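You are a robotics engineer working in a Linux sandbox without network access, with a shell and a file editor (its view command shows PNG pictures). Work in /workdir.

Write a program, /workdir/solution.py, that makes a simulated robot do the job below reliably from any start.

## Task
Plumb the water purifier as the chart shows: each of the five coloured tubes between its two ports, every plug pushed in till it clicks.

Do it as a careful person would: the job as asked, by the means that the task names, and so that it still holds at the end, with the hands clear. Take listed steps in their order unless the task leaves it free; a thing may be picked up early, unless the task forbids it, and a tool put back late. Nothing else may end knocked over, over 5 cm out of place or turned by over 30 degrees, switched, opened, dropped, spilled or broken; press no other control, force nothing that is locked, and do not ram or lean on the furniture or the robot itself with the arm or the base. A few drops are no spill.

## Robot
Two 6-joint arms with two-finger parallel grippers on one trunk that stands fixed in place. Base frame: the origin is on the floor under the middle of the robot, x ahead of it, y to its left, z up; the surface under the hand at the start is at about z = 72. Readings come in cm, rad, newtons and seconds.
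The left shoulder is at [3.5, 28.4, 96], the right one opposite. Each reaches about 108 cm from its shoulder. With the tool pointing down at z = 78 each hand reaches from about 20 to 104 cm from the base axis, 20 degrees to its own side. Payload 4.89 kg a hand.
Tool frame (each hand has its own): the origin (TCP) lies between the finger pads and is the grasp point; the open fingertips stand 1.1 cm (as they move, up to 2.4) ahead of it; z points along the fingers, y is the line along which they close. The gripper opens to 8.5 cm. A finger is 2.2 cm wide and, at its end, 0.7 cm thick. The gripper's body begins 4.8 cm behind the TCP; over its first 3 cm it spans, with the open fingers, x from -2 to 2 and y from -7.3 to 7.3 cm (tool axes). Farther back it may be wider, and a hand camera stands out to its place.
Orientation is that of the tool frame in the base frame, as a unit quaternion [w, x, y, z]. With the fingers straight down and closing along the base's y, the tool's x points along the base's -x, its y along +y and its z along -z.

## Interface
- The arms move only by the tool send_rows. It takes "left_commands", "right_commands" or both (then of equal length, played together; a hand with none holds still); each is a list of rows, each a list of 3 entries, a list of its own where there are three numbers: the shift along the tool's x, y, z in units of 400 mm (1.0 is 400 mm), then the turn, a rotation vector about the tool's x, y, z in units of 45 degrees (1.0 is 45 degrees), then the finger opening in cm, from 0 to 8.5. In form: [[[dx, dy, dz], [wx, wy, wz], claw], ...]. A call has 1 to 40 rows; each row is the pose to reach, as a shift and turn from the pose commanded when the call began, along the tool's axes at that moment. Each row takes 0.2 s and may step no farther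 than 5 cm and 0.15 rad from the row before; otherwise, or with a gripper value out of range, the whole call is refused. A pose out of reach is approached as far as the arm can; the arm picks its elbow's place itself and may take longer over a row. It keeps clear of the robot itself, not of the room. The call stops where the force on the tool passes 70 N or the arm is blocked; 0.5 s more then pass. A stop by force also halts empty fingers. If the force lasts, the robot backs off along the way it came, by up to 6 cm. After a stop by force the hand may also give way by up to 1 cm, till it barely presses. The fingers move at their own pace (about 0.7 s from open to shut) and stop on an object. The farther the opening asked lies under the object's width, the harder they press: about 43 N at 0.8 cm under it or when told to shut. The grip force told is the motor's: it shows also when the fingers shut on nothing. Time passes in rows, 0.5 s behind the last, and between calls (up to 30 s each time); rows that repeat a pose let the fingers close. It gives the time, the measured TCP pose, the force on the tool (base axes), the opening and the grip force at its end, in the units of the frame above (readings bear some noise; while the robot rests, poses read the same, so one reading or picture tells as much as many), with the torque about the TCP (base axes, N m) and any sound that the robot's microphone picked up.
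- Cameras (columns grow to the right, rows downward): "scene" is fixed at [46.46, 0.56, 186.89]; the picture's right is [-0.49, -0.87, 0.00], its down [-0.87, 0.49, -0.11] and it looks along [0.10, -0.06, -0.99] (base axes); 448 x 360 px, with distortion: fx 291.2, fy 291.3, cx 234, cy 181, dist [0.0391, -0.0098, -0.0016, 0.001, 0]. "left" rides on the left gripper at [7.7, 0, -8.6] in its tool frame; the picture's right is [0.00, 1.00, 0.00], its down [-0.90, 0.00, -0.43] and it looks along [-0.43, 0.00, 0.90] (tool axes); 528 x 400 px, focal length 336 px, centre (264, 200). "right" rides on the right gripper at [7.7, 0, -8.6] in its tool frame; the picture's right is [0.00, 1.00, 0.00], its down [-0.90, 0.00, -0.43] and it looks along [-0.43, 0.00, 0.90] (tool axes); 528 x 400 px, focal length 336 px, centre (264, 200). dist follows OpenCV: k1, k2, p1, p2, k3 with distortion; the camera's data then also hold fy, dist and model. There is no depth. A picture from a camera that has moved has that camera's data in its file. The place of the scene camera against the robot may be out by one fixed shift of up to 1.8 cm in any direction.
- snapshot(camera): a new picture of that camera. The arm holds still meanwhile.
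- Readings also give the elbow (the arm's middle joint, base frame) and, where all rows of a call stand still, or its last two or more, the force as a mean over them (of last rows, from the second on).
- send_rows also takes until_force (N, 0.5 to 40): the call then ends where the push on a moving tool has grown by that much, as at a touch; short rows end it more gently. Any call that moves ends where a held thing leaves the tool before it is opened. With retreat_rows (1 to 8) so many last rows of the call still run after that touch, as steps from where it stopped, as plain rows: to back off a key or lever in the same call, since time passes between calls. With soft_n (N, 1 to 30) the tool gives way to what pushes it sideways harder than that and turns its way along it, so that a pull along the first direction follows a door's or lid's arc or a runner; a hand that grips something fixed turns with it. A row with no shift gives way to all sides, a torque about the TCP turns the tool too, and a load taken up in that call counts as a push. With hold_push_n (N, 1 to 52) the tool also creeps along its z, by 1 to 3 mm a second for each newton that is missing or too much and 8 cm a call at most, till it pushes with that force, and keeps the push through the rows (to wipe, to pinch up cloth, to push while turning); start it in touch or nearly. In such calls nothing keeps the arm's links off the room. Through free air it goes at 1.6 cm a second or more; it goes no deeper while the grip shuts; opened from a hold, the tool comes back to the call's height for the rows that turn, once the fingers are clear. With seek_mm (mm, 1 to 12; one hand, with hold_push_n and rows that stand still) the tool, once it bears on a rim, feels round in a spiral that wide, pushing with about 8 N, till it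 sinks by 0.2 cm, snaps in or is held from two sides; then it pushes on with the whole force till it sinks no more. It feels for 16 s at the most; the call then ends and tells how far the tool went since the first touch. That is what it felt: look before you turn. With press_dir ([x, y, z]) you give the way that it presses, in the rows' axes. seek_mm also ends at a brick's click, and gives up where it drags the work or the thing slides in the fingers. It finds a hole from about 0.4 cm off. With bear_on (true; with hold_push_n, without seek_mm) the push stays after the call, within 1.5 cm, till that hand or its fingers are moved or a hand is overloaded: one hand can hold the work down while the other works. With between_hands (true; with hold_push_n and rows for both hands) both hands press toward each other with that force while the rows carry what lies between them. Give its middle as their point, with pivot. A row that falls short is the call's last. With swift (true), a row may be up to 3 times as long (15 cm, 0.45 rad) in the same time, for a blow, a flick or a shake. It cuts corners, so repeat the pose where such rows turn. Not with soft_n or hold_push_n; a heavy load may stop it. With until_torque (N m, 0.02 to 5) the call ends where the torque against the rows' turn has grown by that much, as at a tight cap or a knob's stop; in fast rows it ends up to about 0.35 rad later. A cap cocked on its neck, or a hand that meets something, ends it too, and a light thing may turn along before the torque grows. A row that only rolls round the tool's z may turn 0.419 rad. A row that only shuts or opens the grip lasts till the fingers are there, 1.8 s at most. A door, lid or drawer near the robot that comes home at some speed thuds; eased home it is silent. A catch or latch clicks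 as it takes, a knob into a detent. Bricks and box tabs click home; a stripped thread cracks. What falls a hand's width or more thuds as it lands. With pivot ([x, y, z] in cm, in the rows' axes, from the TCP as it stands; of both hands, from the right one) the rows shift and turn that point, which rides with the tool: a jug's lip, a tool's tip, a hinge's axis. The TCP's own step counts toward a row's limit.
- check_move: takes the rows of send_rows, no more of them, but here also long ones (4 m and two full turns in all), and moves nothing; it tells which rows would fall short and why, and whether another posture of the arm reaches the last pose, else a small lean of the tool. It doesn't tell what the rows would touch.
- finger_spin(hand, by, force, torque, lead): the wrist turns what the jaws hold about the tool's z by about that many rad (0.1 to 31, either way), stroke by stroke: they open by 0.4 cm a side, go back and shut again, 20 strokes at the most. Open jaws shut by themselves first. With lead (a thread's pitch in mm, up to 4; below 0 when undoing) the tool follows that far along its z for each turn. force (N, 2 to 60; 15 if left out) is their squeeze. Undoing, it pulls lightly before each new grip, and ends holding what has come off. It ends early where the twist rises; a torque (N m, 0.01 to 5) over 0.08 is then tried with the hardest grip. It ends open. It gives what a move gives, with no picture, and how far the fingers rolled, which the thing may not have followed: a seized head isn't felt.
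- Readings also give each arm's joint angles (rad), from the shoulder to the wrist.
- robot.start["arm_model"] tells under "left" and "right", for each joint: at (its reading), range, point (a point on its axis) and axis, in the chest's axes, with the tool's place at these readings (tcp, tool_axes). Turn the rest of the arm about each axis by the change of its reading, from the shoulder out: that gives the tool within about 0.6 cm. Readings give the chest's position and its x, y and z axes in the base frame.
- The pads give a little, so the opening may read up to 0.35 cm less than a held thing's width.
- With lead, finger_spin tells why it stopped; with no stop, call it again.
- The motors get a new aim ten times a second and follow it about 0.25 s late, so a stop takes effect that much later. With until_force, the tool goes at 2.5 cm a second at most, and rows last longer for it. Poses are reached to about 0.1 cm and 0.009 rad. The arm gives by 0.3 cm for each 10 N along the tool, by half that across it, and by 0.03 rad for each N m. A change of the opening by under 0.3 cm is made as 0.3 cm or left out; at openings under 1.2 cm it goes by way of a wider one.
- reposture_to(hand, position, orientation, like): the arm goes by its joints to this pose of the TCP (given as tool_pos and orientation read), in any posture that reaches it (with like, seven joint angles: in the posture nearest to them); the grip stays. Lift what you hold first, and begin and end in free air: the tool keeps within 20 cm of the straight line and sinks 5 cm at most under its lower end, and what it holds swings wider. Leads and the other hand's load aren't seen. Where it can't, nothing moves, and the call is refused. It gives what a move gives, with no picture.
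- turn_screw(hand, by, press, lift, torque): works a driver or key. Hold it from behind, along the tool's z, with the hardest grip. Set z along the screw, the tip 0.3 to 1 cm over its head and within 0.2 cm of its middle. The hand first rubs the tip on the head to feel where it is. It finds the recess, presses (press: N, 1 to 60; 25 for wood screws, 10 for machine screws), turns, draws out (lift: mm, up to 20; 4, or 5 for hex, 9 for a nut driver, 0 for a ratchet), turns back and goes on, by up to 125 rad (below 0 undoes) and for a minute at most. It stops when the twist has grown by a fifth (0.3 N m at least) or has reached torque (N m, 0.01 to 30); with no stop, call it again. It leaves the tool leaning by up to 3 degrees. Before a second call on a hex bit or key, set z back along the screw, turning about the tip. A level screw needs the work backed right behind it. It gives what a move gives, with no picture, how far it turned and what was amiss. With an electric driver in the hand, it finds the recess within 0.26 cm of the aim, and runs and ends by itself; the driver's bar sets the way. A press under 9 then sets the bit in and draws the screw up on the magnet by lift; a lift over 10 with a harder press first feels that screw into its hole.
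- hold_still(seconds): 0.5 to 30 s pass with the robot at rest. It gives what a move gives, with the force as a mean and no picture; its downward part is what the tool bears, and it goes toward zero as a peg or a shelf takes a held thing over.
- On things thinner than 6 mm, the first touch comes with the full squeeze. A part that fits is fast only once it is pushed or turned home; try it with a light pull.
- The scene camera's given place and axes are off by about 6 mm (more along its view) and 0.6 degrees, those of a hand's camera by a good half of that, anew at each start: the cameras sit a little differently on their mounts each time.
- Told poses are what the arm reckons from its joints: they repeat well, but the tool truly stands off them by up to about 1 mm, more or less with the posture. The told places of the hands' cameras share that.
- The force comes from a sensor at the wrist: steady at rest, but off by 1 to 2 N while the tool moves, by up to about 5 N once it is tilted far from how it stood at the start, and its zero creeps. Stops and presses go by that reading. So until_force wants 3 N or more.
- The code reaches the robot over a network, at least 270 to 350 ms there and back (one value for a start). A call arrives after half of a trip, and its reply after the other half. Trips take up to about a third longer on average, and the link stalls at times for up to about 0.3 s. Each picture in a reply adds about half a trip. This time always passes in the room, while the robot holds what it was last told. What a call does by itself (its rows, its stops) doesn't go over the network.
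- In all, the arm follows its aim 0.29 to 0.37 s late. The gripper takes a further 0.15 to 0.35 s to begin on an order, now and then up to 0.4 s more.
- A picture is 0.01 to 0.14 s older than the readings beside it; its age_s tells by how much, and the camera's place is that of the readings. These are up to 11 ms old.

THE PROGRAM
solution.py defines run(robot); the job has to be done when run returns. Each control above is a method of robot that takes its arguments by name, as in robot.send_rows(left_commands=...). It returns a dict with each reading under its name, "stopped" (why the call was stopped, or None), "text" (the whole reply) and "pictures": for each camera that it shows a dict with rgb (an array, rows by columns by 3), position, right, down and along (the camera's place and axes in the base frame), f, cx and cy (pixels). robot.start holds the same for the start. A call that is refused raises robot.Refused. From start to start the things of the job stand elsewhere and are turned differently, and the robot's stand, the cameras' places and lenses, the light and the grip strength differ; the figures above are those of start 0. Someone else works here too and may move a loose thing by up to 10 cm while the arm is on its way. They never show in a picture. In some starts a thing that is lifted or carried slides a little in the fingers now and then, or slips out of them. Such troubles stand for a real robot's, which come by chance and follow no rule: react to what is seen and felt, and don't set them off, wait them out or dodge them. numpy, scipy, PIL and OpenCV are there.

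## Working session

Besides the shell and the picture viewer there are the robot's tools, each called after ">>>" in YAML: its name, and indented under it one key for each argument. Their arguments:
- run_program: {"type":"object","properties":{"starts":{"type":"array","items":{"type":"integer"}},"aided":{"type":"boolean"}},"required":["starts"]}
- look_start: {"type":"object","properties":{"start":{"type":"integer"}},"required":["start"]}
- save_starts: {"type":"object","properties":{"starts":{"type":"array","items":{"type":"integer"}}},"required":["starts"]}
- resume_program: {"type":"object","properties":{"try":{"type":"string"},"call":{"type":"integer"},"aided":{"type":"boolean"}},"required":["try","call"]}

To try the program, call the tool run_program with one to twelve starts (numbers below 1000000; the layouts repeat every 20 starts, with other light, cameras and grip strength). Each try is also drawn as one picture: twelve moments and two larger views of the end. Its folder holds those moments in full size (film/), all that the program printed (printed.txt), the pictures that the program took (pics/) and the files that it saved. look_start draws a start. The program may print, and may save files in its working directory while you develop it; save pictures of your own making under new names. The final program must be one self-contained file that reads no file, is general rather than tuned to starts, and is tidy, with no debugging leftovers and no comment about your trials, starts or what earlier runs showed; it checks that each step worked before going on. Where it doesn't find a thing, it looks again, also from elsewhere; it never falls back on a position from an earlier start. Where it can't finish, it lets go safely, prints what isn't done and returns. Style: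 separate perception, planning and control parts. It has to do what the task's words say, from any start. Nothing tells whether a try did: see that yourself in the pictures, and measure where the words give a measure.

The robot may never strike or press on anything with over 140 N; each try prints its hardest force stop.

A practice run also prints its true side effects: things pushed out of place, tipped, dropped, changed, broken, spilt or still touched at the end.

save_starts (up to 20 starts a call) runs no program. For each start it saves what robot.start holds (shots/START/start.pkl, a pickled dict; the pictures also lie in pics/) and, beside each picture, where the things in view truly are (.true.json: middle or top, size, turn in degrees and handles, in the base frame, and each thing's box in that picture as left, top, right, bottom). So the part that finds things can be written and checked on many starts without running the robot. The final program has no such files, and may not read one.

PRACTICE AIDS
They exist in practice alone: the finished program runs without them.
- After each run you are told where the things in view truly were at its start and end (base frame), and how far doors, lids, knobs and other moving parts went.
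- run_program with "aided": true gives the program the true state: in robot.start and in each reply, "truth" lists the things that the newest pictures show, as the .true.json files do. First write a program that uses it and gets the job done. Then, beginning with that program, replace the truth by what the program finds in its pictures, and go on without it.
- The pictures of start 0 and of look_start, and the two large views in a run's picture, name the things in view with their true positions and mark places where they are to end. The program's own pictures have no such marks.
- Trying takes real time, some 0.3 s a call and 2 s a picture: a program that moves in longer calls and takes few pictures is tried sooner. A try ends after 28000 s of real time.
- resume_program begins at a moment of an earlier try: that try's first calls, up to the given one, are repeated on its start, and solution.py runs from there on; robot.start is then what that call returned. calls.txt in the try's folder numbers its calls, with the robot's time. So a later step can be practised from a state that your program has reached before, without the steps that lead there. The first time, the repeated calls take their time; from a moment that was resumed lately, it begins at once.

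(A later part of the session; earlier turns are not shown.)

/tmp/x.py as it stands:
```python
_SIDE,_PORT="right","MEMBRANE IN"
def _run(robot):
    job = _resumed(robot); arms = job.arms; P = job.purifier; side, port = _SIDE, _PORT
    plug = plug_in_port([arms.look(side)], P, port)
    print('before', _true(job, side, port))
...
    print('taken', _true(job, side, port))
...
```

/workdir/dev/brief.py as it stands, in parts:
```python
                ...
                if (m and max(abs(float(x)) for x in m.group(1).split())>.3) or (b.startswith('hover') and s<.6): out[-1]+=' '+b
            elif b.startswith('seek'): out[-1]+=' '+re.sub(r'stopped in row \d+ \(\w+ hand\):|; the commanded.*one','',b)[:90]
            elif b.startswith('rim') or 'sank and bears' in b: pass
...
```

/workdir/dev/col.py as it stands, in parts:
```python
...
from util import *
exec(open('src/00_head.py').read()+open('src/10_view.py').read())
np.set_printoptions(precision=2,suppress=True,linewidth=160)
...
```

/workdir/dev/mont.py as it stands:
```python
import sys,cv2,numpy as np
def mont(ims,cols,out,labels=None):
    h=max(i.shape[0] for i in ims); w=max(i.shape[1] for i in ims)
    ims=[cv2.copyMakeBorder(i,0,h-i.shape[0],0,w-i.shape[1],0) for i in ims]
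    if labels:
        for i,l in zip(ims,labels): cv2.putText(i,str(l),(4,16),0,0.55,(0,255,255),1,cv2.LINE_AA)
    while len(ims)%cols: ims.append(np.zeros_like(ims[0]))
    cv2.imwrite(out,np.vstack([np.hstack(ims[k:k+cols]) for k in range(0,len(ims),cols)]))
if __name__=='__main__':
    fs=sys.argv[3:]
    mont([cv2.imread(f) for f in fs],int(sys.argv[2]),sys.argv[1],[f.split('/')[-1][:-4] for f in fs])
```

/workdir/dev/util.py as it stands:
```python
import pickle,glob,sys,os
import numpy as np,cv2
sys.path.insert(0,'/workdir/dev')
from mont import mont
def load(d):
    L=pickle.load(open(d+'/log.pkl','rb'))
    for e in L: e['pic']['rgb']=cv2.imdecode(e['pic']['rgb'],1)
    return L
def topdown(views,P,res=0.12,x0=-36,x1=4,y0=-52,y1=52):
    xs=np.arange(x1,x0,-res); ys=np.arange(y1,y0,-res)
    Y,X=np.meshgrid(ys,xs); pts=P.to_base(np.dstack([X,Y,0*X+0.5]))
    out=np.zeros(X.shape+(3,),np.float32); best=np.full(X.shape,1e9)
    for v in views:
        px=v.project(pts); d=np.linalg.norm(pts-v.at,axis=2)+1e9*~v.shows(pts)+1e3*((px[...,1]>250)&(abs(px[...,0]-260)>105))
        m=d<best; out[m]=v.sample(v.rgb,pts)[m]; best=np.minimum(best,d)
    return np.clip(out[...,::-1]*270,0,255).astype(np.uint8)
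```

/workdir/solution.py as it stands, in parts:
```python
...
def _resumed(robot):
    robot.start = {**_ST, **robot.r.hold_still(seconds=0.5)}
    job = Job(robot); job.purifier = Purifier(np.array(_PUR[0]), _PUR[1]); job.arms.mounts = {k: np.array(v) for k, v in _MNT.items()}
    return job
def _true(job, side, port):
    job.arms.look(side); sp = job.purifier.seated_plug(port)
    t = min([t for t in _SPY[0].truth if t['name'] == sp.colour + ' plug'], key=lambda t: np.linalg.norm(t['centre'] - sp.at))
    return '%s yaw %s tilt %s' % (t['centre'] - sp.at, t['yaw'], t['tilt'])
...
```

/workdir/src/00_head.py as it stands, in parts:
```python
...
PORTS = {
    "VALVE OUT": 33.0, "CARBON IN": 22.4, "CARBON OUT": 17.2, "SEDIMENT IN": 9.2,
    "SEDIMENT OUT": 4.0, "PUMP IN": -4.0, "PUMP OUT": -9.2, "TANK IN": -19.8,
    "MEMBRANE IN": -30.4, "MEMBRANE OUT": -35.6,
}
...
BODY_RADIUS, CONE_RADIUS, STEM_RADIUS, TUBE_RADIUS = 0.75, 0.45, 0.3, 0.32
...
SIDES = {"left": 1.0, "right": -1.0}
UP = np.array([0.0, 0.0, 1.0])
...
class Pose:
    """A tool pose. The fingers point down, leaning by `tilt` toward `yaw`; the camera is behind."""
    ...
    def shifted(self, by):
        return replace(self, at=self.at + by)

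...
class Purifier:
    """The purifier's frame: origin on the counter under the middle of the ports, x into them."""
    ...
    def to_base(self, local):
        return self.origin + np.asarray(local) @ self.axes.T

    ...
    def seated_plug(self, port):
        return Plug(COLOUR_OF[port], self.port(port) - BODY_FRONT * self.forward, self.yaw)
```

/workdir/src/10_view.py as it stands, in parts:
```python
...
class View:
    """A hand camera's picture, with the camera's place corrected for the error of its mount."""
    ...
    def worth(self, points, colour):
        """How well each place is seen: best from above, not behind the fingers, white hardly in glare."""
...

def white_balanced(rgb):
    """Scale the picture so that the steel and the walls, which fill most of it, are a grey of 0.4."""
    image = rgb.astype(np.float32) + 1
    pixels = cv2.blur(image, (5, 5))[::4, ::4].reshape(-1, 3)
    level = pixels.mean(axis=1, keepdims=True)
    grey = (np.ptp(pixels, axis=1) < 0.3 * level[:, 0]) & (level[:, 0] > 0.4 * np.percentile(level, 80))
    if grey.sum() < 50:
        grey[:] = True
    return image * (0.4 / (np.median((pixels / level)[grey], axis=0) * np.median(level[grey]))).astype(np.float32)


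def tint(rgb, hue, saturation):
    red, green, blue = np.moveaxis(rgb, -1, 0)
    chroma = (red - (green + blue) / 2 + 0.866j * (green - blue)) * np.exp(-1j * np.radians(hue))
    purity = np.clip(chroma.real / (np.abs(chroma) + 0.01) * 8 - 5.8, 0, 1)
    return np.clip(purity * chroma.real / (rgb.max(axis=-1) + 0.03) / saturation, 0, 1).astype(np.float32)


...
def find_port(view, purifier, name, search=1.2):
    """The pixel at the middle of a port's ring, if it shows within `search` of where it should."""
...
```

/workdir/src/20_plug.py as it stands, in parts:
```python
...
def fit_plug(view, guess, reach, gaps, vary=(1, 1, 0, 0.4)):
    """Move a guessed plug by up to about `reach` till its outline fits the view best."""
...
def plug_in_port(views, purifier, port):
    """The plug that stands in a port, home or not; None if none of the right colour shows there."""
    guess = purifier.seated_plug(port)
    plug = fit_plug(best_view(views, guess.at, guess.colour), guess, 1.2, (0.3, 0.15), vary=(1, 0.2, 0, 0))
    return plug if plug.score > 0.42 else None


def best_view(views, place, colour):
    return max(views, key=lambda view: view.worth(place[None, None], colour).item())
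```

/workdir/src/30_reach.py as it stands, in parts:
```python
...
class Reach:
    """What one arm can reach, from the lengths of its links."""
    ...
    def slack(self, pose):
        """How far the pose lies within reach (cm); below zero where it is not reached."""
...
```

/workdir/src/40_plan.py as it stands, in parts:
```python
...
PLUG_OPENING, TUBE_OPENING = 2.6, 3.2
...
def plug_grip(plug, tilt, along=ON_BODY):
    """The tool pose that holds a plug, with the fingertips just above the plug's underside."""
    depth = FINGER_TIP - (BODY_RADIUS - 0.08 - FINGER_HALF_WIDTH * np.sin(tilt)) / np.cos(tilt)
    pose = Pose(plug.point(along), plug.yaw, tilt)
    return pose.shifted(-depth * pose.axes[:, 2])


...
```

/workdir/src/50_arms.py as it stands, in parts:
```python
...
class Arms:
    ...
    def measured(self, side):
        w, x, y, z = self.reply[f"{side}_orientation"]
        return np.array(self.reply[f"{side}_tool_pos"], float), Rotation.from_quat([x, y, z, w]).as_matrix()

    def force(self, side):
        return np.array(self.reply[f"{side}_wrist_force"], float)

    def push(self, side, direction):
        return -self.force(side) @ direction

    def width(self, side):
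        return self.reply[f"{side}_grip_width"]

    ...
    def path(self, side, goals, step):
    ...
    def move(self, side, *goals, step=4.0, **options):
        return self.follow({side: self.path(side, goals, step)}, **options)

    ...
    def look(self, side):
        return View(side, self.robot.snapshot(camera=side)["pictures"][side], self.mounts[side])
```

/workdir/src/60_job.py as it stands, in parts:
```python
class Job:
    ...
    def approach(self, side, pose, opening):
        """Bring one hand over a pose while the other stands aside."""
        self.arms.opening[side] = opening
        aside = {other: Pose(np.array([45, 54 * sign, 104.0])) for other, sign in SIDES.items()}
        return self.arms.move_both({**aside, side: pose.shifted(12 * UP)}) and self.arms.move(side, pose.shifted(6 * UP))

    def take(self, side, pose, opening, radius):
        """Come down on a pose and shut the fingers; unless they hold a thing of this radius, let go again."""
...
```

```bash
cd /workdir && cat > dev/x2.py <<'E'
def _run(robot):
    job = _resumed(robot); arms = job.arms; P = job.purifier; side, port = _SIDE, _PORT
    plug = plug_in_port([arms.look(side)], P, port)
    print('before', _true(job, side, port))
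    grip = plug_grip(replace(P.seated_plug(port), at=P.seated_plug(port).at + ((plug.at - P.seated_plug(port).at) @ P.forward) * P.forward), 0.17)
    job.approach(side, grip, PLUG_OPENING); job.take(side, grip, PLUG_OPENING, BODY_RADIUS)
    print('taken', _true(job, side, port))
    def show(k): print(k, arms.measured(side)[0] - grip.at, arms.force(side), np.array(arms.reply[side + '_moment']), arms.width(side), arms.clicks, _true(job, side, port))
    for k in range(2):
        arms.move(side, arms.poses[side].shifted(0.2 * P.forward)); show(k)
    base = arms.poses[side]
    for dz in (0.1, 0.2, 0.3, 0, -0.1, -0.2, -0.3, 0):
        if arms.clicks: break
        arms.move(side, base.shifted(dz * UP)); show('dz %.1f' % dz)
    for k in range(4):
        if arms.clicks: break
        arms.move(side, arms.poses[side].shifted(0.2 * P.forward)); show(k)
E
(echo '_SIDE,_PORT="right","MEMBRANE IN"'; cat dev/x2.py) > /tmp/x.py; dev/exp.sh 011_start4 365 /tmp/x.py
```

```text
built
```

>>> resume_program:
  try: "011_start4"
  call: 365
  aided: true

```text
start 4: the program ran to its end; ended at 829 s after 37 calls; force stops 0; side effects: pu white tube b is still touched; picture: runs/013_start4/film.png
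truly, at the start (base frame, cm): red tube middle [50.6, 9.7, 72.5]; red plug middle [61.8, 13.4, 72.7], turned -95.0 degrees; red plug middle [61.6, 8.1, 72.8], turned -73.0 degrees; yellow tube middle [59.3, -18.4, 72.4]; yellow plug middle [70.8, -13.6, 72.7], turned -91.0 degrees; yellow plug middle [70.3, -23.9, 72.7], turned -92.0 degrees; green tube middle [57.1, 32.7, 72.4]; green plug middle [69.4, 33.8, 72.7], turned -110.0 degrees; green plug middle [65.9, 24.0, 72.7], turned -110.0 degrees; white tube middle [51.6, -38.5, 72.4]; white plug middle [62.2, -32.1, 72.7], turned -84.0 degrees; white plug middle [63.3, -42.4, 72.7], turned -84.0 degrees; blue tube middle [54.2, 0.1, 72.7]; blue plug middle [65.4, -3.3, 72.7], turned -133.0 degrees; blue plug middle [61.1, -9.8, 72.7], turned -122.0 degrees
truly, at the end (base frame, cm): red tube middle [63.8, 16.2, 75.0]; red plug middle [73.7, 28.0, 76.5], turned -90.0 degrees; red plug middle [73.7, 4.5, 76.5], turned -91.0 degrees; yellow tube middle [63.1, 8.5, 74.6]; yellow plug middle [73.7, 17.6, 76.5], turned -90.0 degrees; yellow plug middle [73.6, -0.7, 76.5], turned -91.0 degrees; green tube middle [63.6, 1.8, 74.5]; green plug middle [73.7, 12.4, 76.5], turned -89.0 degrees; white tube middle [63.5, -24.6, 74.5]; white plug middle [73.7, -14.0, 76.5], turned -89.0 degrees; white plug middle [73.7, -35.2, 76.4], turned -90.0 degrees; blue tube middle [42.1, -51.7, 72.5]; blue plug middle [52.2, -59.6, 72.9], turned 80.0 degrees; blue plug middle [54.1, -46.1, 72.9], turned 90.0 degrees
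before [-0.45  0.04  0.07] yaw -89.0 tilt 93
taken [-0.45  0.04  0.07] yaw -89.0 tilt 93
0 [0.04 0.04 0.02] [-2.3  1.3  0.5] [0.05 0.08 0.03] 1.48 0 [-0.45  0.04  0.07] yaw -89.0 tilt 93
1 [0.05 0.03 0.03] [-10.4   3.4   2.7] [0.06 0.17 0.09] 1.48 0 [-0.45  0.04  0.07] yaw -89.0 tilt 93
dz 0.1 [0.06 0.04 0.04] [-10.5   1.6   0.9] [0.01 0.25 0.02] 1.48 0 [-0.45  0.04  0.07] yaw -89.0 tilt 93
dz 0.2 [0.07 0.03 0.05] [-8.4  3.5 -1.6] [0.04 0.32 0.09] 1.48 0 [-0.45  0.04  0.07] yaw -89.0 tilt 92
dz 0.3 [0.07 0.04 0.06] [-9.2  1.7 -3.7] [0.01 0.38 0.02] 1.48 0 [-0.45  0.04  0.07] yaw -89.0 tilt 92
dz 0.0 [0.06 0.03 0.03] [-10.3   3.6   2.1] [0.04 0.18 0.09] 1.48 0 [-0.45  0.04  0.07] yaw -89.0 tilt 93
dz -0.1 [0.06 0.03 0.03] [-10.6   3.8   4.6] [0.04 0.24 0.08] 1.48 0 [-0.45  0.04  0.07] yaw -89.0 tilt 93
dz -0.2 [0.06 0.03 0.03] [-11.7   3.9   6.7] [0.02 0.19 0.09] 1.48 0 [-0.45  0.04  0.07] yaw -89.0 tilt 93
dz -0.3 [0.06 0.03 0.02] [-12.5   3.8   8.7] [0.04 0.18 0.09] 1.48 0 [-0.45  0.04  0.07] yaw -89.0 tilt 93
dz 0.0 [0.06 0.03 0.03] [-10.3   3.7   2.8] [0.05 0.17 0.08] 1.48 0 [-0.45  0.04  0.07] yaw -89.0 tilt 93
0 [0.07 0.04 0.03] [-14.2   2.3   3.6] [0.   0.24 0.04] 1.48 0 [-0.35  0.04  0.07] yaw -89.0 tilt 93
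1 [0.11 0.05 0.04] [-21.5   1.7   4.7] [-0.04  0.4   0.01] 1.48 0 [-0.35  0.04  0.07] yaw -90.0 tilt 92
2 [0.3  0.05 0.04] [-22.9   2.2   5.2] [0.   0.55 0.04] 1.48 0 [-0.25  0.04  0.07] yaw -90.0 tilt 92
3 [0.47 0.07 0.02] [-23.    2.5   5.9] [-0.03  0.55  0.04] 1.48 1 [-0.05  0.04  0.07] yaw -90.0 tilt 92
real 39 s, cpu 1 s
```

```bash
cd /workdir && cat > dev/x3.py <<'E'
def _run(robot):
    job = _resumed(robot); arms = job.arms; P = job.purifier; side, port = _SIDE, _PORT
    plug = plug_in_port([arms.look(side)], P, port)
    print('before', _true(job, side, port))
    sp = P.seated_plug(port)
    grip = plug_grip(replace(sp, at=sp.at + ((plug.at - sp.at) @ P.forward) * P.forward), _TILT, _ALONG)
    job.approach(side, grip, 3.0); zero = arms.force(side); job.take(side, grip, 3.0, BODY_RADIUS if _ALONG > -2 else TUBE_RADIUS)
    print('zero', zero, 'taken', _true(job, side, port), [k for k in arms.reply if side in k])
    def show(k): print(k, arms.measured(side)[0] - grip.at, arms.force(side) - zero, np.array(arms.reply[side + '_moment']), arms.width(side), arms.clicks, _true(job, side, port))
    for k in range(14):
        f = arms.force(side) - zero; f -= (f @ P.forward) * P.forward
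        arms.move(side, arms.poses[side].shifted(0.2 * P.forward + 0.04 * f)); show(k)
        if arms.clicks or arms.push(side, P.forward) > 40: break
E
(echo '_SIDE,_PORT,_TILT,_ALONG="right","MEMBRANE IN",0.0,-3.7'; cat dev/x3.py) > /tmp/x.py; dev/exp.sh 011_start4 365 /tmp/x.py
```

```text
built
```

>>> resume_program:
  try: "011_start4"
  call: 365
  aided: true

```text
start 4: the program ran to its end; ended at 822 s after 29 calls; force stops 0; side effects: pu white tube b is still touched; pu white tube is still touched; picture: runs/014_start4/film.png
truly, at the start (base frame, cm): red tube middle [50.6, 9.7, 72.5]; red plug middle [61.8, 13.4, 72.7], turned -95.0 degrees; red plug middle [61.6, 8.1, 72.8], turned -73.0 degrees; yellow tube middle [59.3, -18.4, 72.4]; yellow plug middle [70.8, -13.6, 72.7], turned -91.0 degrees; yellow plug middle [70.3, -23.9, 72.7], turned -92.0 degrees; green tube middle [57.1, 32.7, 72.4]; green plug middle [69.4, 33.8, 72.7], turned -110.0 degrees; green plug middle [65.9, 24.0, 72.7], turned -110.0 degrees; white tube middle [51.6, -38.5, 72.4]; white plug middle [62.2, -32.1, 72.7], turned -84.0 degrees; white plug middle [63.3, -42.4, 72.7], turned -84.0 degrees; blue tube middle [54.2, 0.1, 72.7]; blue plug middle [65.4, -3.3, 72.7], turned -133.0 degrees; blue plug middle [61.1, -9.8, 72.7], turned -122.0 degrees
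truly, at the end (base frame, cm): red tube middle [63.8, 16.2, 75.0]; red plug middle [73.7, 28.0, 76.5], turned -90.0 degrees; red plug middle [73.7, 4.5, 76.5], turned -91.0 degrees; yellow tube middle [63.1, 8.5, 74.6]; yellow plug middle [73.7, 17.6, 76.5], turned -90.0 degrees; yellow plug middle [73.6, -0.7, 76.5], turned -91.0 degrees; green tube middle [63.6, 1.8, 74.5]; green plug middle [73.7, 12.4, 76.5], turned -89.0 degrees; green plug middle [73.7, -8.8, 76.5], turned -90.0 degrees; white tube middle [63.7, -25.0, 74.6]; white plug middle [73.7, -14.0, 76.5], turned -89.0 degrees; white plug middle [73.3, -35.2, 76.4], turned -89.0 degrees; blue tube middle [42.1, -51.7, 72.5]; blue plug middle [52.2, -59.6, 72.9], turned 80.0 degrees; blue plug middle [54.1, -46.1, 72.9], turned 90.0 degrees
before [-0.45  0.04  0.07] yaw -89.0 tilt 93
zero [0.8 0.  0.2] taken [-0.45  0.04  0.07] yaw -89.0 tilt 93 ['right_tool_pos', 'right_orientation', 'right_wrist_force', 'right_moment', 'right_grip_width', 'right_grip_force', 'right_joint angles', 'right_elbow', "right joints allow a turn about the tool's z of"]
0 [ 0.11  0.04 -0.03] [-6.6  0.   1.1] [-0.01  0.17 -0.02] 0.51 0 [-0.45  0.04  0.07] yaw -89.0 tilt 93
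1 [ 0.15  0.03 -0.04] [-8.9  0.5  1.3] [-0.03  0.15 -0.03] 0.51 0 [-0.45  0.04  0.07] yaw -89.0 tilt 93
2 [ 0.23  0.05 -0.02] [-12.3  -0.5  -0.2] [-0.05  0.25 -0.05] 0.51 0 [-0.45  0.04  0.07] yaw -89.0 tilt 93
3 [ 0.33  0.06 -0.04] [-15.8   0.    1. ] [-0.01  0.35 -0.03] 0.51 0 [-0.45  0.04  0.07] yaw -89.0 tilt 93
4 [ 0.39  0.03 -0.05] [-19.5   0.4   1.3] [-0.06  0.39 -0.05] 0.51 0 [-0.45  0.04  0.07] yaw -89.0 tilt 93
5 [ 0.48  0.04 -0.02] [-23.1   0.    0.2] [-0.01  0.45 -0.06] 0.51 0 [-0.45  0.04  0.07] yaw -89.0 tilt 93
6 [ 0.55  0.06 -0.06] [-27.2  -1.2   2.2] [-0.05  0.57 -0.05] 0.51 0 [-0.45  0.04  0.07] yaw -89.0 tilt 93
7 [ 0.57  0.03 -0.03] [-29.7   0.7   0.4] [ 0.02  0.61 -0.04] 0.51 0 [-0.45  0.04  0.07] yaw -89.0 tilt 93
8 [ 0.62  0.06 -0.05] [-36.5  -2.1   1.7] [-0.01  0.66 -0.07] 0.51 0 [-0.45  0.04  0.07] yaw -89.0 tilt 93
9 [ 0.64  0.05 -0.04] [-41.4   1.7   2.8] [ 0.04  0.72 -0.04] 0.51 0 [-0.45  0.04  0.07] yaw -89.0 tilt 93
real 42 s, cpu 1 s
```

```bash
cd /workdir && cat > dev/x4.py <<'E'
def _run(robot):
    job = _resumed(robot); arms = job.arms; P = job.purifier; side, port = _SIDE, _PORT
    plug = plug_in_port([arms.look(side)], P, port)
    sp = P.seated_plug(port)
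    grip = plug_grip(replace(sp, at=sp.at + ((plug.at - sp.at) @ P.forward) * P.forward), _TILT, _ALONG)
    job.approach(side, grip, 3.0); zero = arms.force(side); job.take(side, grip, 3.0, BODY_RADIUS if _ALONG > -2 else TUBE_RADIUS)
    def show(k): print(k, arms.measured(side)[0] - grip.at, arms.force(side) - zero, np.array(arms.reply[side + '_moment']), arms.width(side), arms.clicks, _true(job, side, port))
    arms.move(side, arms.poses[side].shifted(1.5 * P.forward), step=0.3); show('push')
    base = arms.poses[side]
    for d in ((0, .2), (0, .4), (0, .6), (0, .8), (0, 0), (0, -.3), (0, -.6), (.4, 0), (-.4, 0)):
        arms.move(side, base.shifted(np.array([0, *d]))); show(d)
        if arms.clicks: break
E
(echo '_SIDE,_PORT,_TILT,_ALONG="right","MEMBRANE IN",0.0,-3.7'; cat dev/x4.py) > /tmp/x.py; dev/exp.sh 011_start4 365 /tmp/x.py
```

```text
built
```

>>> resume_program:
  try: "011_start4"
  call: 365
  aided: true

```text
start 4: the program ran to its end; ended at 808 s after 11 calls; force stops 0; side effects: pu white tube is still touched; picture: runs/015_start4/film.png
truly, at the start (base frame, cm): red tube middle [50.6, 9.7, 72.5]; red plug middle [61.8, 13.4, 72.7], turned -95.0 degrees; red plug middle [61.6, 8.1, 72.8], turned -73.0 degrees; yellow tube middle [59.3, -18.4, 72.4]; yellow plug middle [70.8, -13.6, 72.7], turned -91.0 degrees; yellow plug middle [70.3, -23.9, 72.7], turned -92.0 degrees; green tube middle [57.1, 32.7, 72.4]; green plug middle [69.4, 33.8, 72.7], turned -110.0 degrees; green plug middle [65.9, 24.0, 72.7], turned -110.0 degrees; white tube middle [51.6, -38.5, 72.4]; white plug middle [62.2, -32.1, 72.7], turned -84.0 degrees; white plug middle [63.3, -42.4, 72.7], turned -84.0 degrees; blue tube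 middle [54.2, 0.1, 72.7]; blue plug middle [65.4, -3.3, 72.7], turned -133.0 degrees; blue plug middle [61.1, -9.8, 72.7], turned -122.0 degrees
truly, at the end (base frame, cm): red tube middle [63.8, 16.2, 75.0]; red plug middle [73.7, 28.0, 76.5], turned -90.0 degrees; red plug middle [73.7, 4.5, 76.5], turned -91.0 degrees; yellow tube middle [63.1, 8.5, 74.6]; yellow plug middle [73.7, 17.6, 76.5], turned -90.0 degrees; yellow plug middle [73.6, -0.7, 76.5], turned -91.0 degrees; green tube middle [63.6, 1.8, 74.5]; green plug middle [73.7, 12.4, 76.5], turned -89.0 degrees; green plug middle [73.7, -8.8, 76.5], turned -90.0 degrees; white tube middle [63.8, -25.1, 74.6]; white plug middle [73.7, -14.0, 76.5], turned -89.0 degrees; white plug middle [73.7, -35.2, 76.5], turned -89.0 degrees; blue tube middle [42.1, -51.7, 72.5]; blue plug middle [52.2, -59.6, 72.9], turned 80.0 degrees; blue plug middle [54.1, -46.1, 72.9], turned 90.0 degrees
push [ 0.56  0.04 -0.11] [-30.4  -1.6   3.9] [-0.03  0.48 -0.07] 0.51 0 [-0.45  0.04  0.07] yaw -89.0 tilt 93
(0, 0.2) [0.85 0.04 0.06] [-20.9  -0.8   1.4] [-0.04  0.39 -0.05] 0.51 1 [-0.05  0.04  0.17] yaw -89.0 tilt 91
real 16 s, cpu 0 s
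```

```bash
cd /workdir && for r in 2 4 5 7 17 16; do echo == $r; grep -E "rim|seek |offset" runs/011_start$r/dbg.txt | sed -E 's/^\[[0-9]+ [0-9]+s\] +//; s/stopped in row . \([a-z]+ hand\): //; s/; the commanded.*one//; s/it sank and bears again, or is held from two sides/SANK/' | cut -c1-70 | tr '\n' ';' | sed 's/;rim/\nrim/g; s/  */ /g' | head -12; echo; done
```

```text
== 2
rim [-0.92 -0.01 0.02] [ 4. -0.6 -1.1];seek [-0.28 0. 0.03] None None;offset (0.55, 0)
rim [-1.72 0.05 -0.01] [-0.3 -0.5 -0.4];seek [-0.54 -0.42 0.16] SANK
rim [-0.98 -0.02 0.05] [ 1.2 -0.6 -0.4];seek [-0.44 -0.02 0.15] SANK;offset (0, -0.6)
rim [-1.62 0.01 -0.01] [ 0.6 -0.5 -0.9];seek [-0.58 -0.03 0.74] SANK
rim [-1.39 -0.01 -0.02] [-0.2 0. -0.5];seek [-0.29 -0.04 0.11] SANK;offset (0, 0.6)
rim [-1.61 -0.04 0.04] [-1.1 -0.1 -0.8];seek [-0.42 -0.2 -0.4 ] SANK
rim [-0.91 0.02 0.08] [ 3.3 -0.3 0.1];seek [-0.39 0.17 0.03] None None
rim [-1.32 0.06 0.02] [ 0.6 -1. -0.4];seek [-0.57 0.05 0.1 ] SANK
rim [-0.89 0.03 0.07] [ 6.1 0.4 -1.5];seek [-0.44 0.18 0.1 ] None None
rim [-0.94 0.03 0.05] [ 4. -0.2 -1.3];seek [-0.42 0.09 0.2 ] None None
rim [-0.93 0.04 0.09] [ 4.9 0.5 -1.6];seek [-0.49 0.08 0.08] None None
rim [-0.94 0.05 0.06] [ 4.2 0.8 -1.7];seek [-0.45 0.07 0.14] SANK

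== 4
rim [-1. 0.07 0.06] [ 2.2 0.2 -0.8];seek [-0.48 0.1 0.13] SANK
rim [-1.14 0.06 0.09] [ 4. 1.8 -1.9];seek [-0.61 0.16 0.06] None None;offset (0.55, 0)
rim [-1.57 -0.01 0.01] [ 0.2 0.6 -0.7];seek [-0.51 -0.46 0.18] SANK
rim [-1.43 -0.03 0.03] [-1.1 -0.4 0.1];seek [-0.53 0.04 0.14] SANK;offset (0, -0.6)
rim [-1.66 0.01 -0.06] [-1.7 -0.5 0.3];seek [-0.3 0.04 0.78] SANK
rim [-1.09 0.06 0.12] [ 0.9 -0.2 -0.8];seek [-0.51 0.01 0.2 ] SANK;offset (0, 0.6)
rim [-1.7 -0.02 -0.06] [-0.9 -0.5 0.3];seek [-0.61 -0.12 -0.33] SANK
rim [-0.99 0.05 0.03] [ 3.4 0.7 -0.8];seek [-0.36 0.05 0.16] SANK
rim [-1.45 0.01 -0.02] [ 0.9 0.6 -0.5];seek [-0.6 0.13 0.16] SANK
rim [-0.86 0.04 -0.15] [ 1. 1.8 -1.8];seek [-0.43 -0.02 -0.11] SANK
rim [-1.04 0.05 -0.05] [ 1.3 1.4 -0.3];seek [-0.48 0.09 0.09] SANK;
== 5
rim [-1. 0.07 -0.02] [0.3 0.6 0.5];seek [-0.49 -0.02 0.01] SANK
rim [-1.35 0.05 -0.06] [0.1 1. 0.3];seek [-0.39 0.06 0.12] SANK;offset (0.55, 0)
rim [-1.61 -0.01 0.01] [-1.2 0.4 -0.3];seek [-0.59 -0.42 0.13] SANK;offset (0, -0.6)
rim [-1.6 -0.01 0.02] [-0.4 0.4 -0.1];seek [-0.54 0.08 0.48] SANK
rim [-1.21 -0.06 0.05] [ 0.9 -0.5 -0.1];seek [-0.57 -0.15 0.12] SANK;offset (0, 0.6)
rim [-1.53 0.02 -0.03] [-0.4 -0.8 0.2];seek [-0.33 0.07 -0.43] SANK
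rim [-1.37 0.03 -0.02] [ 0.1 -0.4 1.7];seek [-0.53 0.07 0.11] SANK
rim [-1.37 0.06 -0.02] [ 0.7 -0.9 -0.3];seek [-0.58 0.06 0.17] SANK;
== 7
rim [-1.42 0. -0. ] [-0.8 0.3 -1.2];seek [-0.55 0.09 0.11] SANK;offset (0.55, 0)
rim [-1.55 0.01 -0.06] [-1.8 0.7 -0.5];seek [-0.43 -0.35 0.23] SANK
rim [-1.33 0.02 0.05] [-0.6 1.1 0.4];seek [-0.47 0.1 0.17] SANK;offset (0, -0.6)
rim [-1.45 -0.01 0.03] [-1.9 0.4 -1.2];seek [-0.44 0.11 0.56] SANK;offset (0, 0.6)
rim [-1.47 0.02 -0.05] [-0.3 -0.1 0.1];seek [-0.36 0.01 -0.39] SANK
rim [-0.92 0.03 0.09] [ 0.3 -0.1 0.3];seek [-0.29 0.04 0.17] SANK
rim [-1.04 0.04 -0.03] [0.8 0. 0.5];seek [-0.45 0.05 0.12] SANK
rim [-0.87 0.08 0.07] [ 3.3 0.9 -0.9];seek [-0.26 0. 0.17] SANK;
== 17
rim [-1.17 -0.08 -0.02] [ 0.5 0.9 -0.8];seek [-0.52 -0.09 0.04] SANK
rim [-1.4 0.03 -0.02] [-0.2 0.7 0.1];seek [-0.18 0. 0.13] SANK snap;offset (0.55, 0)
rim [-1.42 -0.06 -0.07] [-0.6 0.3 -0.5];seek [-0.67 -0.52 -0.25] SANK
rim [-1.28 -0.01 -0.05] [ 0.9 0.8 -1. ];seek [-0.37 -0.04 0.14] SANK;offset (0, -0.6)
rim [-1.55 0.02 0.01] [-0.2 0.8 -0.8];seek [-0.54 -0.08 0.66] SANK
rim [-1.45 -0.02 0.04] [ 0.7 0.5 -1.3];seek [-0.47 -0.23 0.2 ] SANK;offset (0, 0.6)
rim [-1.55 0.05 0.01] [-1.4 -0.8 -1. ];seek [-0.49 0. -0.4 ] SANK
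rim [-0.81 0. -0. ] [ 3.6 -0.6 -1.8];seek [-0.18 -0.02 0.03] None None
rim [-1.27 0.02 -0.04] [ 0.5 0. -1.2];seek [-0.36 -0.02 0.14] SANK
rim [-1. 0. 0.01] [ 2. 0.4 -1.5];seek [-0.5 0. 0.11] SANK;
== 16
rim [-1.02 0.02 0.04] [ 3.8 -0.7 -1.5];seek [-0.55 0.01 0.1 ] SANK
rim [-1.45 0.04 -0.04] [-0.4 -0.1 -0.3];seek [-0.5 0.02 0.16] SANK;offset (0.55, 0)
rim [-1.65 -0.04 -0.06] [-0.5 0.1 -0.8];seek [-0.61 -0.48 0.2 ] SANK
rim [-0.83 -0.02 0.02] [-1.3 -0.3 0. ];seek [-0.47 0.03 0.19] SANK;offset (0, -0.6)
rim [-1.61 -0.03 0.02] [-1. -0.4 -0.7];seek [-0.61 -0.07 0.68] SANK
rim [-1.54 -0.09 -0.05] [-0.7 -0.9 -0.5];seek [-0.55 -0.18 0.09] SANK;offset (0, 0.6)
rim [-1.45 0.05 -0.08] [-0.4 0. -1.4];seek [-0.37 0.02 -0.36] SANK
rim [-1.39 0.01 -0.02] [ 0.3 0.4 -0.6];seek [-0.52 0.03 0.15] SANK;
```

```bash
cd /workdir && cat > dev/wb.py <<'E'
import sys; sys.path.insert(0,'dev')
from util import *
np.set_printoptions(precision=2,suppress=True)
def med(rgb):
    p=cv2.blur(rgb.astype(np.float32)+1,(5,5))[::4,::4].reshape(-1,3); l=p.mean(1,keepdims=True)
    b=l[:,0]>0.4*np.percentile(l,80); return np.median((p/l)[b],axis=0)
for d in sys.argv[1:]:
    L=load(d)
    for s in ('left','right'):
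        E=[e for e in L if e['side']==s]
        A=np.array([med(e['pic']['rgb']) for e in E if 'survey' in e['tag']]); B=np.array([med(e['pic']['rgb']) for e in E if 'survey' not in e['tag']])
        print(d[5:],s[0],'survey',A.mean(0),'sd',A.std(0),'other',np.median(B,0),B.min(0),B.max(0))
E
python3 dev/wb.py runs/011_start{9,11,16,2} runs/010_start{1,6}
python3 - <<'E'
import sys; sys.path.insert(0,'/workdir/dev')
from util import *
L=load('/workdir/runs/011_start9'); E=[e for e in L if e['side']=='right']
mont([cv2.resize(e['pic']['rgb'][...,::-1],None,fx=.6,fy=.6) for e in E[:12]],4,'/workdir/v/m.png')
E
```

```text
011_start9 l survey [0.99 1.   1.  ] sd [0. 0. 0.] other [1. 1. 1.] [0.99 1.   0.99] [1.01 1.   1.  ]
011_start9 r survey [1.28 0.94 0.79] sd [0. 0. 0.] other [1.29 0.94 0.78] [1.27 0.94 0.77] [1.29 0.94 0.79]
011_start11 l survey [0.95 1.   1.05] sd [0. 0. 0.] other [0.95 1.   1.04] [0.95 1.   1.03] [0.97 1.01 1.05]
011_start11 r survey [0.93 1.   1.07] sd [0. 0. 0.] other [0.93 1.   1.07] [0.92 1.   1.05] [0.95 1.   1.08]
011_start16 l survey [0.94 1.01 1.05] sd [0. 0. 0.] other [0.94 1.01 1.05] [0.94 1.01 1.04] [0.94 1.01 1.05]
011_start16 r survey [0.93 1.   1.07] sd [0. 0. 0.] other [0.93 1.01 1.07] [0.92 1.   1.06] [0.93 1.01 1.07]
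011_start2 l survey [0.99 0.99 1.01] sd [0. 0. 0.] other [0.99 1.   1.01] [0.99 0.99 1.  ] [1.   1.   1.01]
011_start2 r survey [0.95 1.   1.05] sd [0. 0. 0.] other [0.95 1.   1.05] [0.95 0.99 1.03] [0.97 1.   1.05]
010_start1 l survey [1.06 0.99 0.95] sd [0. 0. 0.] other [1.06 1.   0.95] [1.05 0.99 0.94] [1.07 1.   0.95]
010_start1 r survey [1.01 1.   0.99] sd [0. 0. 0.] other [1.01 1.   0.99] [1.01 1.   0.98] [1.02 1.   0.99]
010_start6 l survey [1.01 0.99 1.  ] sd [0. 0. 0.] other [1.01 1.   0.99] [1.01 0.99 0.98] [1.02 1.   1.  ]
010_start6 r survey [0.96 1.   1.04] sd [0. 0. 0.] other [0.96 1.   1.04] [0.96 1.   1.03] [0.96 1.   1.05]
```

View /workdir/v/m.png

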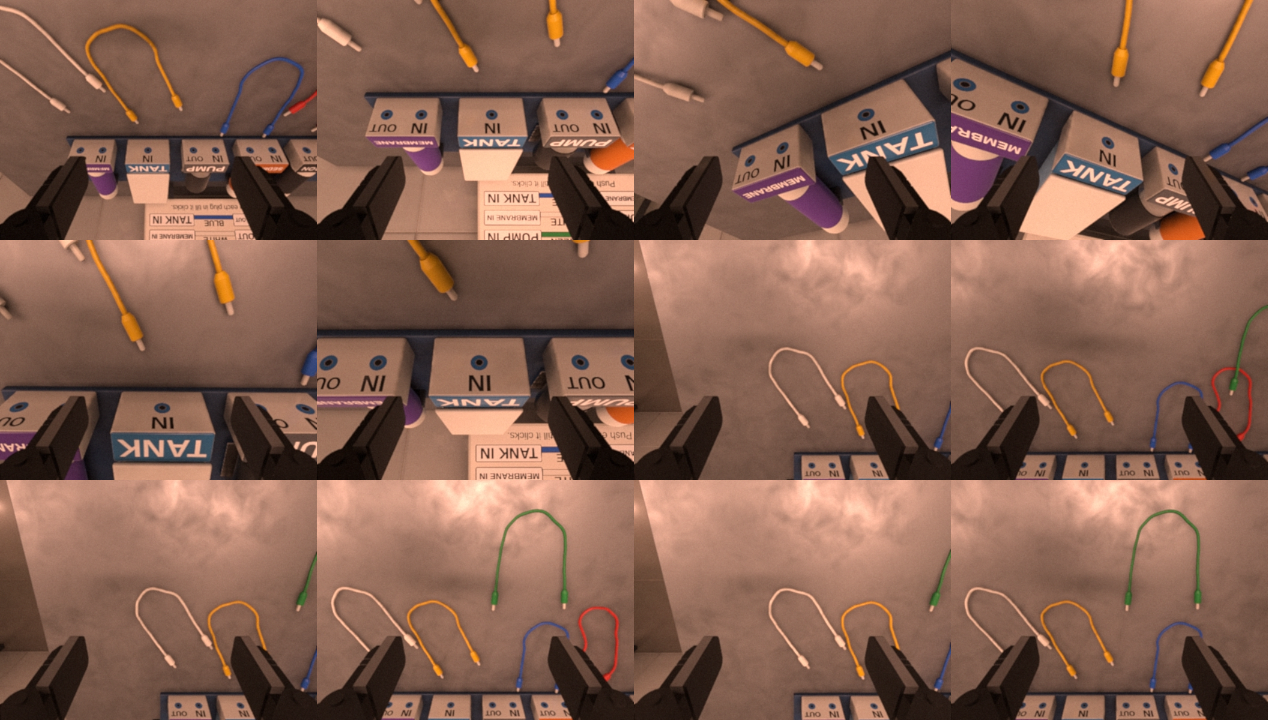

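```bash
cd /workdir && python3 - <<'E'
import re
p='src/10_view.py'; s=open(p).read()
a=s.index('def white_balanced'); b=s.index('def tint(')
s=s[:a]+'''def white_balanced(rgb):
    """Scale the picture so that the steel and the walls, which fill most of it, are a grey of 0.4."""
    image = rgb.astype(np.float32) + 1
    pixels = cv2.blur(image, (5, 5))[::4, ::4].reshape(-1, 3)
    level = pixels.mean(axis=1, keepdims=True)
    lit = level[:, 0] > 0.4 * np.percentile(level, 80)
    image *= 0.4 / (np.median((pixels / level)[lit], axis=0) * np.median(level[lit]))
    return np.where(rgb > 250, image.max(axis=-1, keepdims=True), image)


'''+s[b:]
open(p,'w').write(s)
E
cat > /tmp/t.py <<'E'
import sys,time; sys.path.insert(0,'dev')
from util import *
exec(''.join(open(f).read() for f in sorted(glob.glob('src/[0-4]*.py'))))
np.set_printoptions(precision=1,suppress=True,linewidth=200)
st=pickle.load(open('shots/11/start.pkl','rb')); L=load('runs/011_start11'); P=Purifier(*L[-1]['purifier']); print(P)
for side in SIDES:
    R=Reach(st,side); print(side,R.base,R.offset,R.hand,R.length,R.roll_limit, np.array(st['arm_model'][side]['range']).tolist())
    for back in (-45,-39,-36,-33,-30):
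        print(back,[(y,[round(R.slack(Pose(P.to_base([back,y,2.6]),yaw))) for yaw in (-1.57,1.57)]) for y in (47,28,-2,-25,-46)])
E
python3 /tmp/t.py; python3 dev/brief.py runs/011_start11 | cut -c1-200 | head -30; python3 - <<'E'
import pickle
for s in (0,11,13,19):
    st=pickle.load(open('/workdir/shots/%d/start.pkl'%s,'rb')); print(s,st['chest position'],st['left_tool_pos'],st['right_tool_pos'])
E
```

```text
Purifier(origin=array([69.4,  0.1, 71.9]), yaw=np.float64(-0.001343649020023677))
left [ 6. 42. 96.] -13.4044193643 24.209 81.70144566137833 3.05433 [[-2.96706, 2.96706], [-1.65806, 1.95477], [0.0, 0.0], [0.03491, 2.86234], [-1.15192, 4.76475], [-2.96706, 2.96706], [-3.05433, 3.05433]]
-45 [(47, [-1, -1]), (28, [-1, -1]), (-2, [46, 46]), (-25, [24, 24]), (-46, [3, 3])]
-39 [(47, [-1, -1]), (28, [67, 67]), (-2, [43, 43]), (-25, [22, 22]), (-46, [2, 2])]
-36 [(47, [-1, -1]), (28, [64, 64]), (-2, [42, 42]), (-25, [21, 21]), (-46, [1, 1])]
-33 [(47, [64, 64]), (28, [61, 61]), (-2, [40, 40]), (-25, [19, 19]), (-46, [0, 0])]
-30 [(47, [60, 60]), (28, [58, 58]), (-2, [38, 38]), (-25, [18, 18]), (-46, [-1, -1])]
right [  6. -42.  96.] 13.418351401246998 24.235525000000003 81.69007944253951 3.05433 [[-2.96706, 2.96706], [-1.65806, 1.95477], [0.0, 0.0], [0.03491, 2.86234], [-1.15192, 4.76475], [-2.96706, 2.96706], [-3.05433, 3.05433]]
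-45 [(47, [1, 1]), (28, [20, 20]), (-2, [49, 49]), (-25, [-1, -1]), (-46, [-1, -1])]
-39 [(47, [0, 0]), (28, [18, 18]), (-2, [46, 46]), (-25, [65, 65]), (-46, [-1, -1])]
-36 [(47, [-1, -1]), (28, [17, 17]), (-2, [45, 45]), (-25, [62, 62]), (-46, [-1, -1])]
-33 [(47, [-2, -2]), (28, [16, 16]), (-2, [43, 43]), (-25, [59, 59]), (-46, [64, 64])]
-30 [(47, [-3, -3]), (28, [15, 15]), (-2, [41, 41]), (-25, [56, 56]), (-46, [61, 61])]
== runs/011_start11
24 S white (-3,-34,0°) (-2,-44,-0°) r c-0.7
39 S yellow (-9,-20,-22°) (-5,-11,-22°) r c5.1
55 S green (-12,31,-24°) (-8,40,-25°) l c2.4
71 F green (-28,-12,-17°) (-27,6,8°) seek [-0.54  0.06  0.11]  it sank and bears again, or is held from two sides push T 20N@-0.22
96 F green (-20,-2,-70°) seek [-0.56  0.04  0.11]  it sank and bears again, or is held from two sides push F 10N@-0.77 SETBACK CLOSE LOOK PUMP IN False Plug(colour='green', at=array([67.81, -3.84, 76.
121 P green hid2  push F 48N@-1.33 SETBACK CLOSE LOOK PUMP IN False Plug(colour='green', at=array([68.03, -3.9 , 76.37]), yaw=np.float64(-0.0013436490200
148 P green hid2  push F 48N@-1.37 SETBACK CLOSE LOOK PUMP IN False Plug(colour='green', at=array([68.05, -3.92, 76.37]), yaw=np.float64(-0.0013436490200
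174 P green hid2  push F 48N@-1.35 SETBACK CLOSE LOOK PUMP IN False Plug(colour='green', at=array([68.09, -3.91, 76.37]), yaw=np.float64(-0.0013436490200
200 P green hid1  push F 49N@-1.27 SETBACK CLOSE LOOK PUMP IN False Plug(colour='green', at=array([68.05, -3.93, 76.37]), yaw=np.float64(-0.0013436490200
226 P green hid2  push F 49N@-1.30 SETBACK CLOSE LOOK PUMP IN False Plug(colour='green', at=array([68.05, -3.9 , 76.37]), yaw=np.float64(-0.0013436490200
252 P green hid1  push F 49N@-1.29 SETBACK CLOSE LOOK PUMP IN False Plug(colour='green', at=array([68.06, -3.94, 76.37]), yaw=np.float64(-0.0013436490200
278 P green hid1  push F 49N@-1.31 SETBACK CLOSE LOOK PUMP IN False Plug(colour='green', at=array([67.82, -3.92, 76.37]), yaw=np.float64(-0.0013436490200
304 P green hid2  push F 47N@-1.35 SETBACK CLOSE LOOK PUMP IN False Plug(colour='green', at=array([68.04, -3.92, 76.37]), yaw=np.float64(-0.0013436490200
331 P green hid2  push F 49N@-1.32 SETBACK CLOSE LOOK PUMP IN False Plug(colour='green', at=array([68.03, -3.9 , 76.37]), yaw=np.float64(-0.0013436490200
357 P green hid1  push F 48N@-1.33 SETBACK CLOSE LOOK PUMP IN False Plug(colour='green', at=array([67.84, -3.91, 76.37]), yaw=np.float64(-0.0013436490200
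383 P green hid2  push F 49N@-1.36 SETBACK CLOSE LOOK PUMP IN False Plug(colour='green', at=array([68.06, -3.93, 76.37]), yaw=np.float64(-0.0013436490200
410 P green hid2  push F 48N@-1.31 SETBACK CLOSE LOOK PUMP IN False Plug(colour='green', at=array([68.06, -3.91, 76.37]), yaw=np.float64(-0.0013436490200
436 P green hid1  push F 48N@-1.27 SETBACK CLOSE LOOK PUMP IN False Plug(colour='green', at=array([68.08, -3.89, 76.37]), yaw=np.float64(-0.0013436490200
462 P green hid1  push F 48N@-1.30 SETBACK CLOSE LOOK PUMP IN False Plug(colour='green', at=array([67.93, -3.88, 76.37]), yaw=np.float64(-0.0013436490200
488 P green hid2  push T 27N@-1.10
509 F yellow (-26,34,-1°) (-26,25,7°) offset (0.55, 0) seek [-0.44 -0.45  0.16]  it sank and bears again, or is held from two sides push T 11N@-0.44
532 F yellow (-22,26,74°) seek [-0.46  0.07  0.19]  it sank and bears again, or is held from two sides push T 21N@-0.16
557 F white (-21,-17,8°) (-22,-34,-13°) offset (0, -0.6) seek [-0.57  0.1   0.7 ]  it sank and bears again, or is held from two sides push T 19N@-0.26
582 F white (-21,-31,-81°) seek [-0.35  0.08  0.12]  it sank and bears again, or is held from two sides push T 18N@-0.03
607 N NONE red hid1 (-5,14,28°) (-8,24,22°) | blue hid6 (-7,-3,-35°) (-2,6,-37°)
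613 N NONE red hid1 (-5,14,28°) (-8,24,23°) | blue hid9 (-7,-4,-32°) (-3,6,-26° 0.59)
619 N NONE red hid1 (-8,24,24°) (-5,14,27°) | blue hid14 (-2,6,-35° 0.68)
625 N NONE red hid1 (-5,14,27°) (-8,24,23°) | blue hid4 (-7,-3,-35°) (-2,6,-37°)
631 N NONE red hid1 (-5,14,27°) (-8,24,24°) | blue hid7 (-7,-3,-34°) (-2,6,-37° 0.69)
0 [-0.02, -0.01, 96.0] [52.43, 19.91, 106.12] [56.93, -30.78, 97.41]
11 [-0.02, 0.01, 96.02] [73.38, 30.4, 96.72] [57.53, -19.45, 98.7]
13 [0.01, -0.01, 95.99] [64.03, 25.13, 105.98] [68.5, -30.78, 105.88]
19 [-0.01, -0.01, 96.0] [63.75, 27.45, 101.47] [50.3, -24.79, 104.21]
```

```bash
cd /workdir && cat > dev/t_seat.py <<'E'
import sys,time; sys.path.insert(0,'dev')
from util import *
exec(''.join(open(f).read() for f in sorted(glob.glob('src/[0-4]*.py'))))
np.set_printoptions(precision=2,suppress=True,linewidth=200)
R=[]
for d in sys.argv[1:]:
    L=load(d); S=[e for e in L if 'survey' in e['tag']]
    for k in range(0,min(len(S)-3,80),8):
        O=S[k:k+4]; P=Purifier(*O[0]['purifier']); V=[View(e['side'],e['pic'],e['mounts'][e['side']]) for e in O]
        T=[t for e in O for t in e['truth'] if 'plug' in t['name']]
        for port in PORTS:
            g=P.seated_plug(port); true=any(np.linalg.norm(t['centre']-g.at)<1.2 for t in T)
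            W=[v for v in V if v.worth(g.at[None,None],g.colour).item()>0]
            sc=[fit_plug(v,g,1.2,(0.3,0.15),vary=(1,0.2,0,0)).score for v in W]
            b=fit_plug(best_view(V,g.at,g.colour),g,1.2,(0.3,0.15),vary=(1,0.2,0,0)).score
            ring=sum(find_port(v,P,port,0.5) is not None for v in V)
            R.append((true,b,max(sc,default=0),len(W),ring,g.colour=='white'))
R=np.array(R,float)
for t in (1,0):
  for w in (0,1):
    r=R[(R[:,0]==t)&(R[:,5]==w)]; print('true',t,'white',w,len(r),'best',np.percentile(r[:,1],[0,2,10,50,90,98,100]),'max',np.percentile(r[:,2],[0,2,10,50,90,98,100]),'nviews',np.bincount(r[:,3].astype(int)),'rings',np.bincount(r[:,4].astype(int)))
E
time python3 dev/t_seat.py runs/010_start* runs/011_start{2,4,5,7,9,16,17}
```

```text
true 1 white 0 312 best [0.4  0.42 0.48 0.6  0.69 0.71 0.74] max [0.42 0.5  0.52 0.62 0.7  0.72 0.74] nviews [  0  98 214] rings [310   0   2]
true 1 white 1 42 best [0.72 0.75 0.78 0.86 0.9  0.91 0.91] max [0.75 0.77 0.79 0.86 0.9  0.91 0.92] nviews [ 0 17 25] rings [42]
true 0 white 0 536 best [-0.    0.    0.03  0.12  0.25  0.26  0.27] max [0.   0.01 0.05 0.13 0.25 0.27 0.27] nviews [  0  84 452] rings [172 101 262   1]
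true 0 white 1 170 best [-0.04 -0.03 -0.01  0.02  0.09  0.16  0.23] max [-0.03 -0.01  0.    0.05  0.14  0.19  0.23] nviews [  0  48 122] rings [51 55 63  1]
real	0m51.056s
user	0m50.148s
sys	0m0.736s
```

```bash
cd /workdir && cat > /tmp/t.py <<'E'
import sys,time; sys.path.insert(0,'dev')
from util import *
exec(''.join(open(f).read() for f in sorted(glob.glob('src/[0-4]*.py'))))
np.set_printoptions(precision=2,suppress=True,linewidth=200)
R={0:[],1:[]}
for d in sorted(glob.glob('runs/01[01]_start*')):
    L=load(d); P=Purifier(*L[-1]['purifier']); M=L[-1]['mounts']
    for e in [e for e in L if 'survey' not in e['tag']][2:40]:
        v=View(e['side'],e['pic'],M[e['side']])
        for port in PORTS:
            g=P.seated_plug(port)
            if not v.worth(g.at[None,None],g.colour).item()>0 or np.linalg.norm(v.at-g.at)>28 or 'dbg_plug' in e['tag']: continue
            true=any(np.linalg.norm(t['centre']-g.at)<1.2 for t in e['truth'] if 'plug' in t['name'])
            R[int(true)].append(fit_plug(v,g,1.2,(0.3,0.15),vary=(1,0.2,0,0)).score)
for t in R: print(t,len(R[t]),np.percentile(R[t],[0,2,10,50,90,98,100]))
E
python3 /tmp/t.py
```

```text
0 392 [-0.04 -0.    0.01  0.08  0.27  0.3   0.38]
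1 106 [0.27 0.35 0.48 0.71 0.78 0.8  0.81]
```

```bash
cd /workdir && cat > /tmp/t.py <<'E'
import sys,time; sys.path.insert(0,'dev')
from util import *
exec(''.join(open(f).read() for f in sorted(glob.glob('src/[0-4]*.py'))))
np.set_printoptions(precision=2,suppress=True,linewidth=200)
R={}
for d in sorted(glob.glob('runs/01[01]_start*')):
    L=load(d); P=Purifier(*L[-1]['purifier']); M=L[-1]['mounts']
    S=[e for e in L if 'survey' in e['tag']]
    sets=[('survey',S[k:k+4]) for k in range(0,min(len(S)-3,100),12)]+[('close',[e]) for e in L if 'check_ports' in e['tag']][:12]
    for kind,O in sets:
        V=[View(e['side'],e['pic'],M[e['side']]) for e in O]; T=[t for e in O for t in e['truth'] if 'plug' in t['name']]
        for port in PORTS:
            g=P.seated_plug(port); t=[t for t in T if np.linalg.norm(t['centre']-g.at)<1.2]
            if not t or (kind=='close' and abs(V[0].at[1]-g.at[1])>2): continue
            p=fit_plug(best_view(V,g.at,g.colour),g,1.2,(0.3,0.15),vary=(1,0.2,0,0))
            home=(g.at-t[0]['centre'])[0]<0.25
            R.setdefault((kind,bool(home),g.colour=='white'),[]).append((g.at-p.at)[0])
for t in sorted(R): print(t,len(R[t]),np.percentile(R[t],[0,2,10,50,90,98,100]))
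E
python3 /tmp/t.py
```

```text
('close', False, False) 30 [-0.25 -0.24 -0.18  0.6   0.88  0.93  0.96]
('close', False, True) 25 [0.02 0.03 0.07 0.33 0.56 0.59 0.6 ]
('close', True, False) 17 [-0.11 -0.11 -0.08  0.    0.15  0.33  0.36]
('survey', False, False) 14 [0.06 0.07 0.11 0.56 0.83 0.84 0.84]
('survey', False, True) 10 [0.67 0.67 0.67 0.86 0.92 0.96 0.97]
('survey', True, False) 260 [-0.4  -0.34 -0.2   0.12  0.28  0.32  0.44]
('survey', True, True) 34 [-0.05 -0.04 -0.01  0.38  0.84  0.93  0.95]
```

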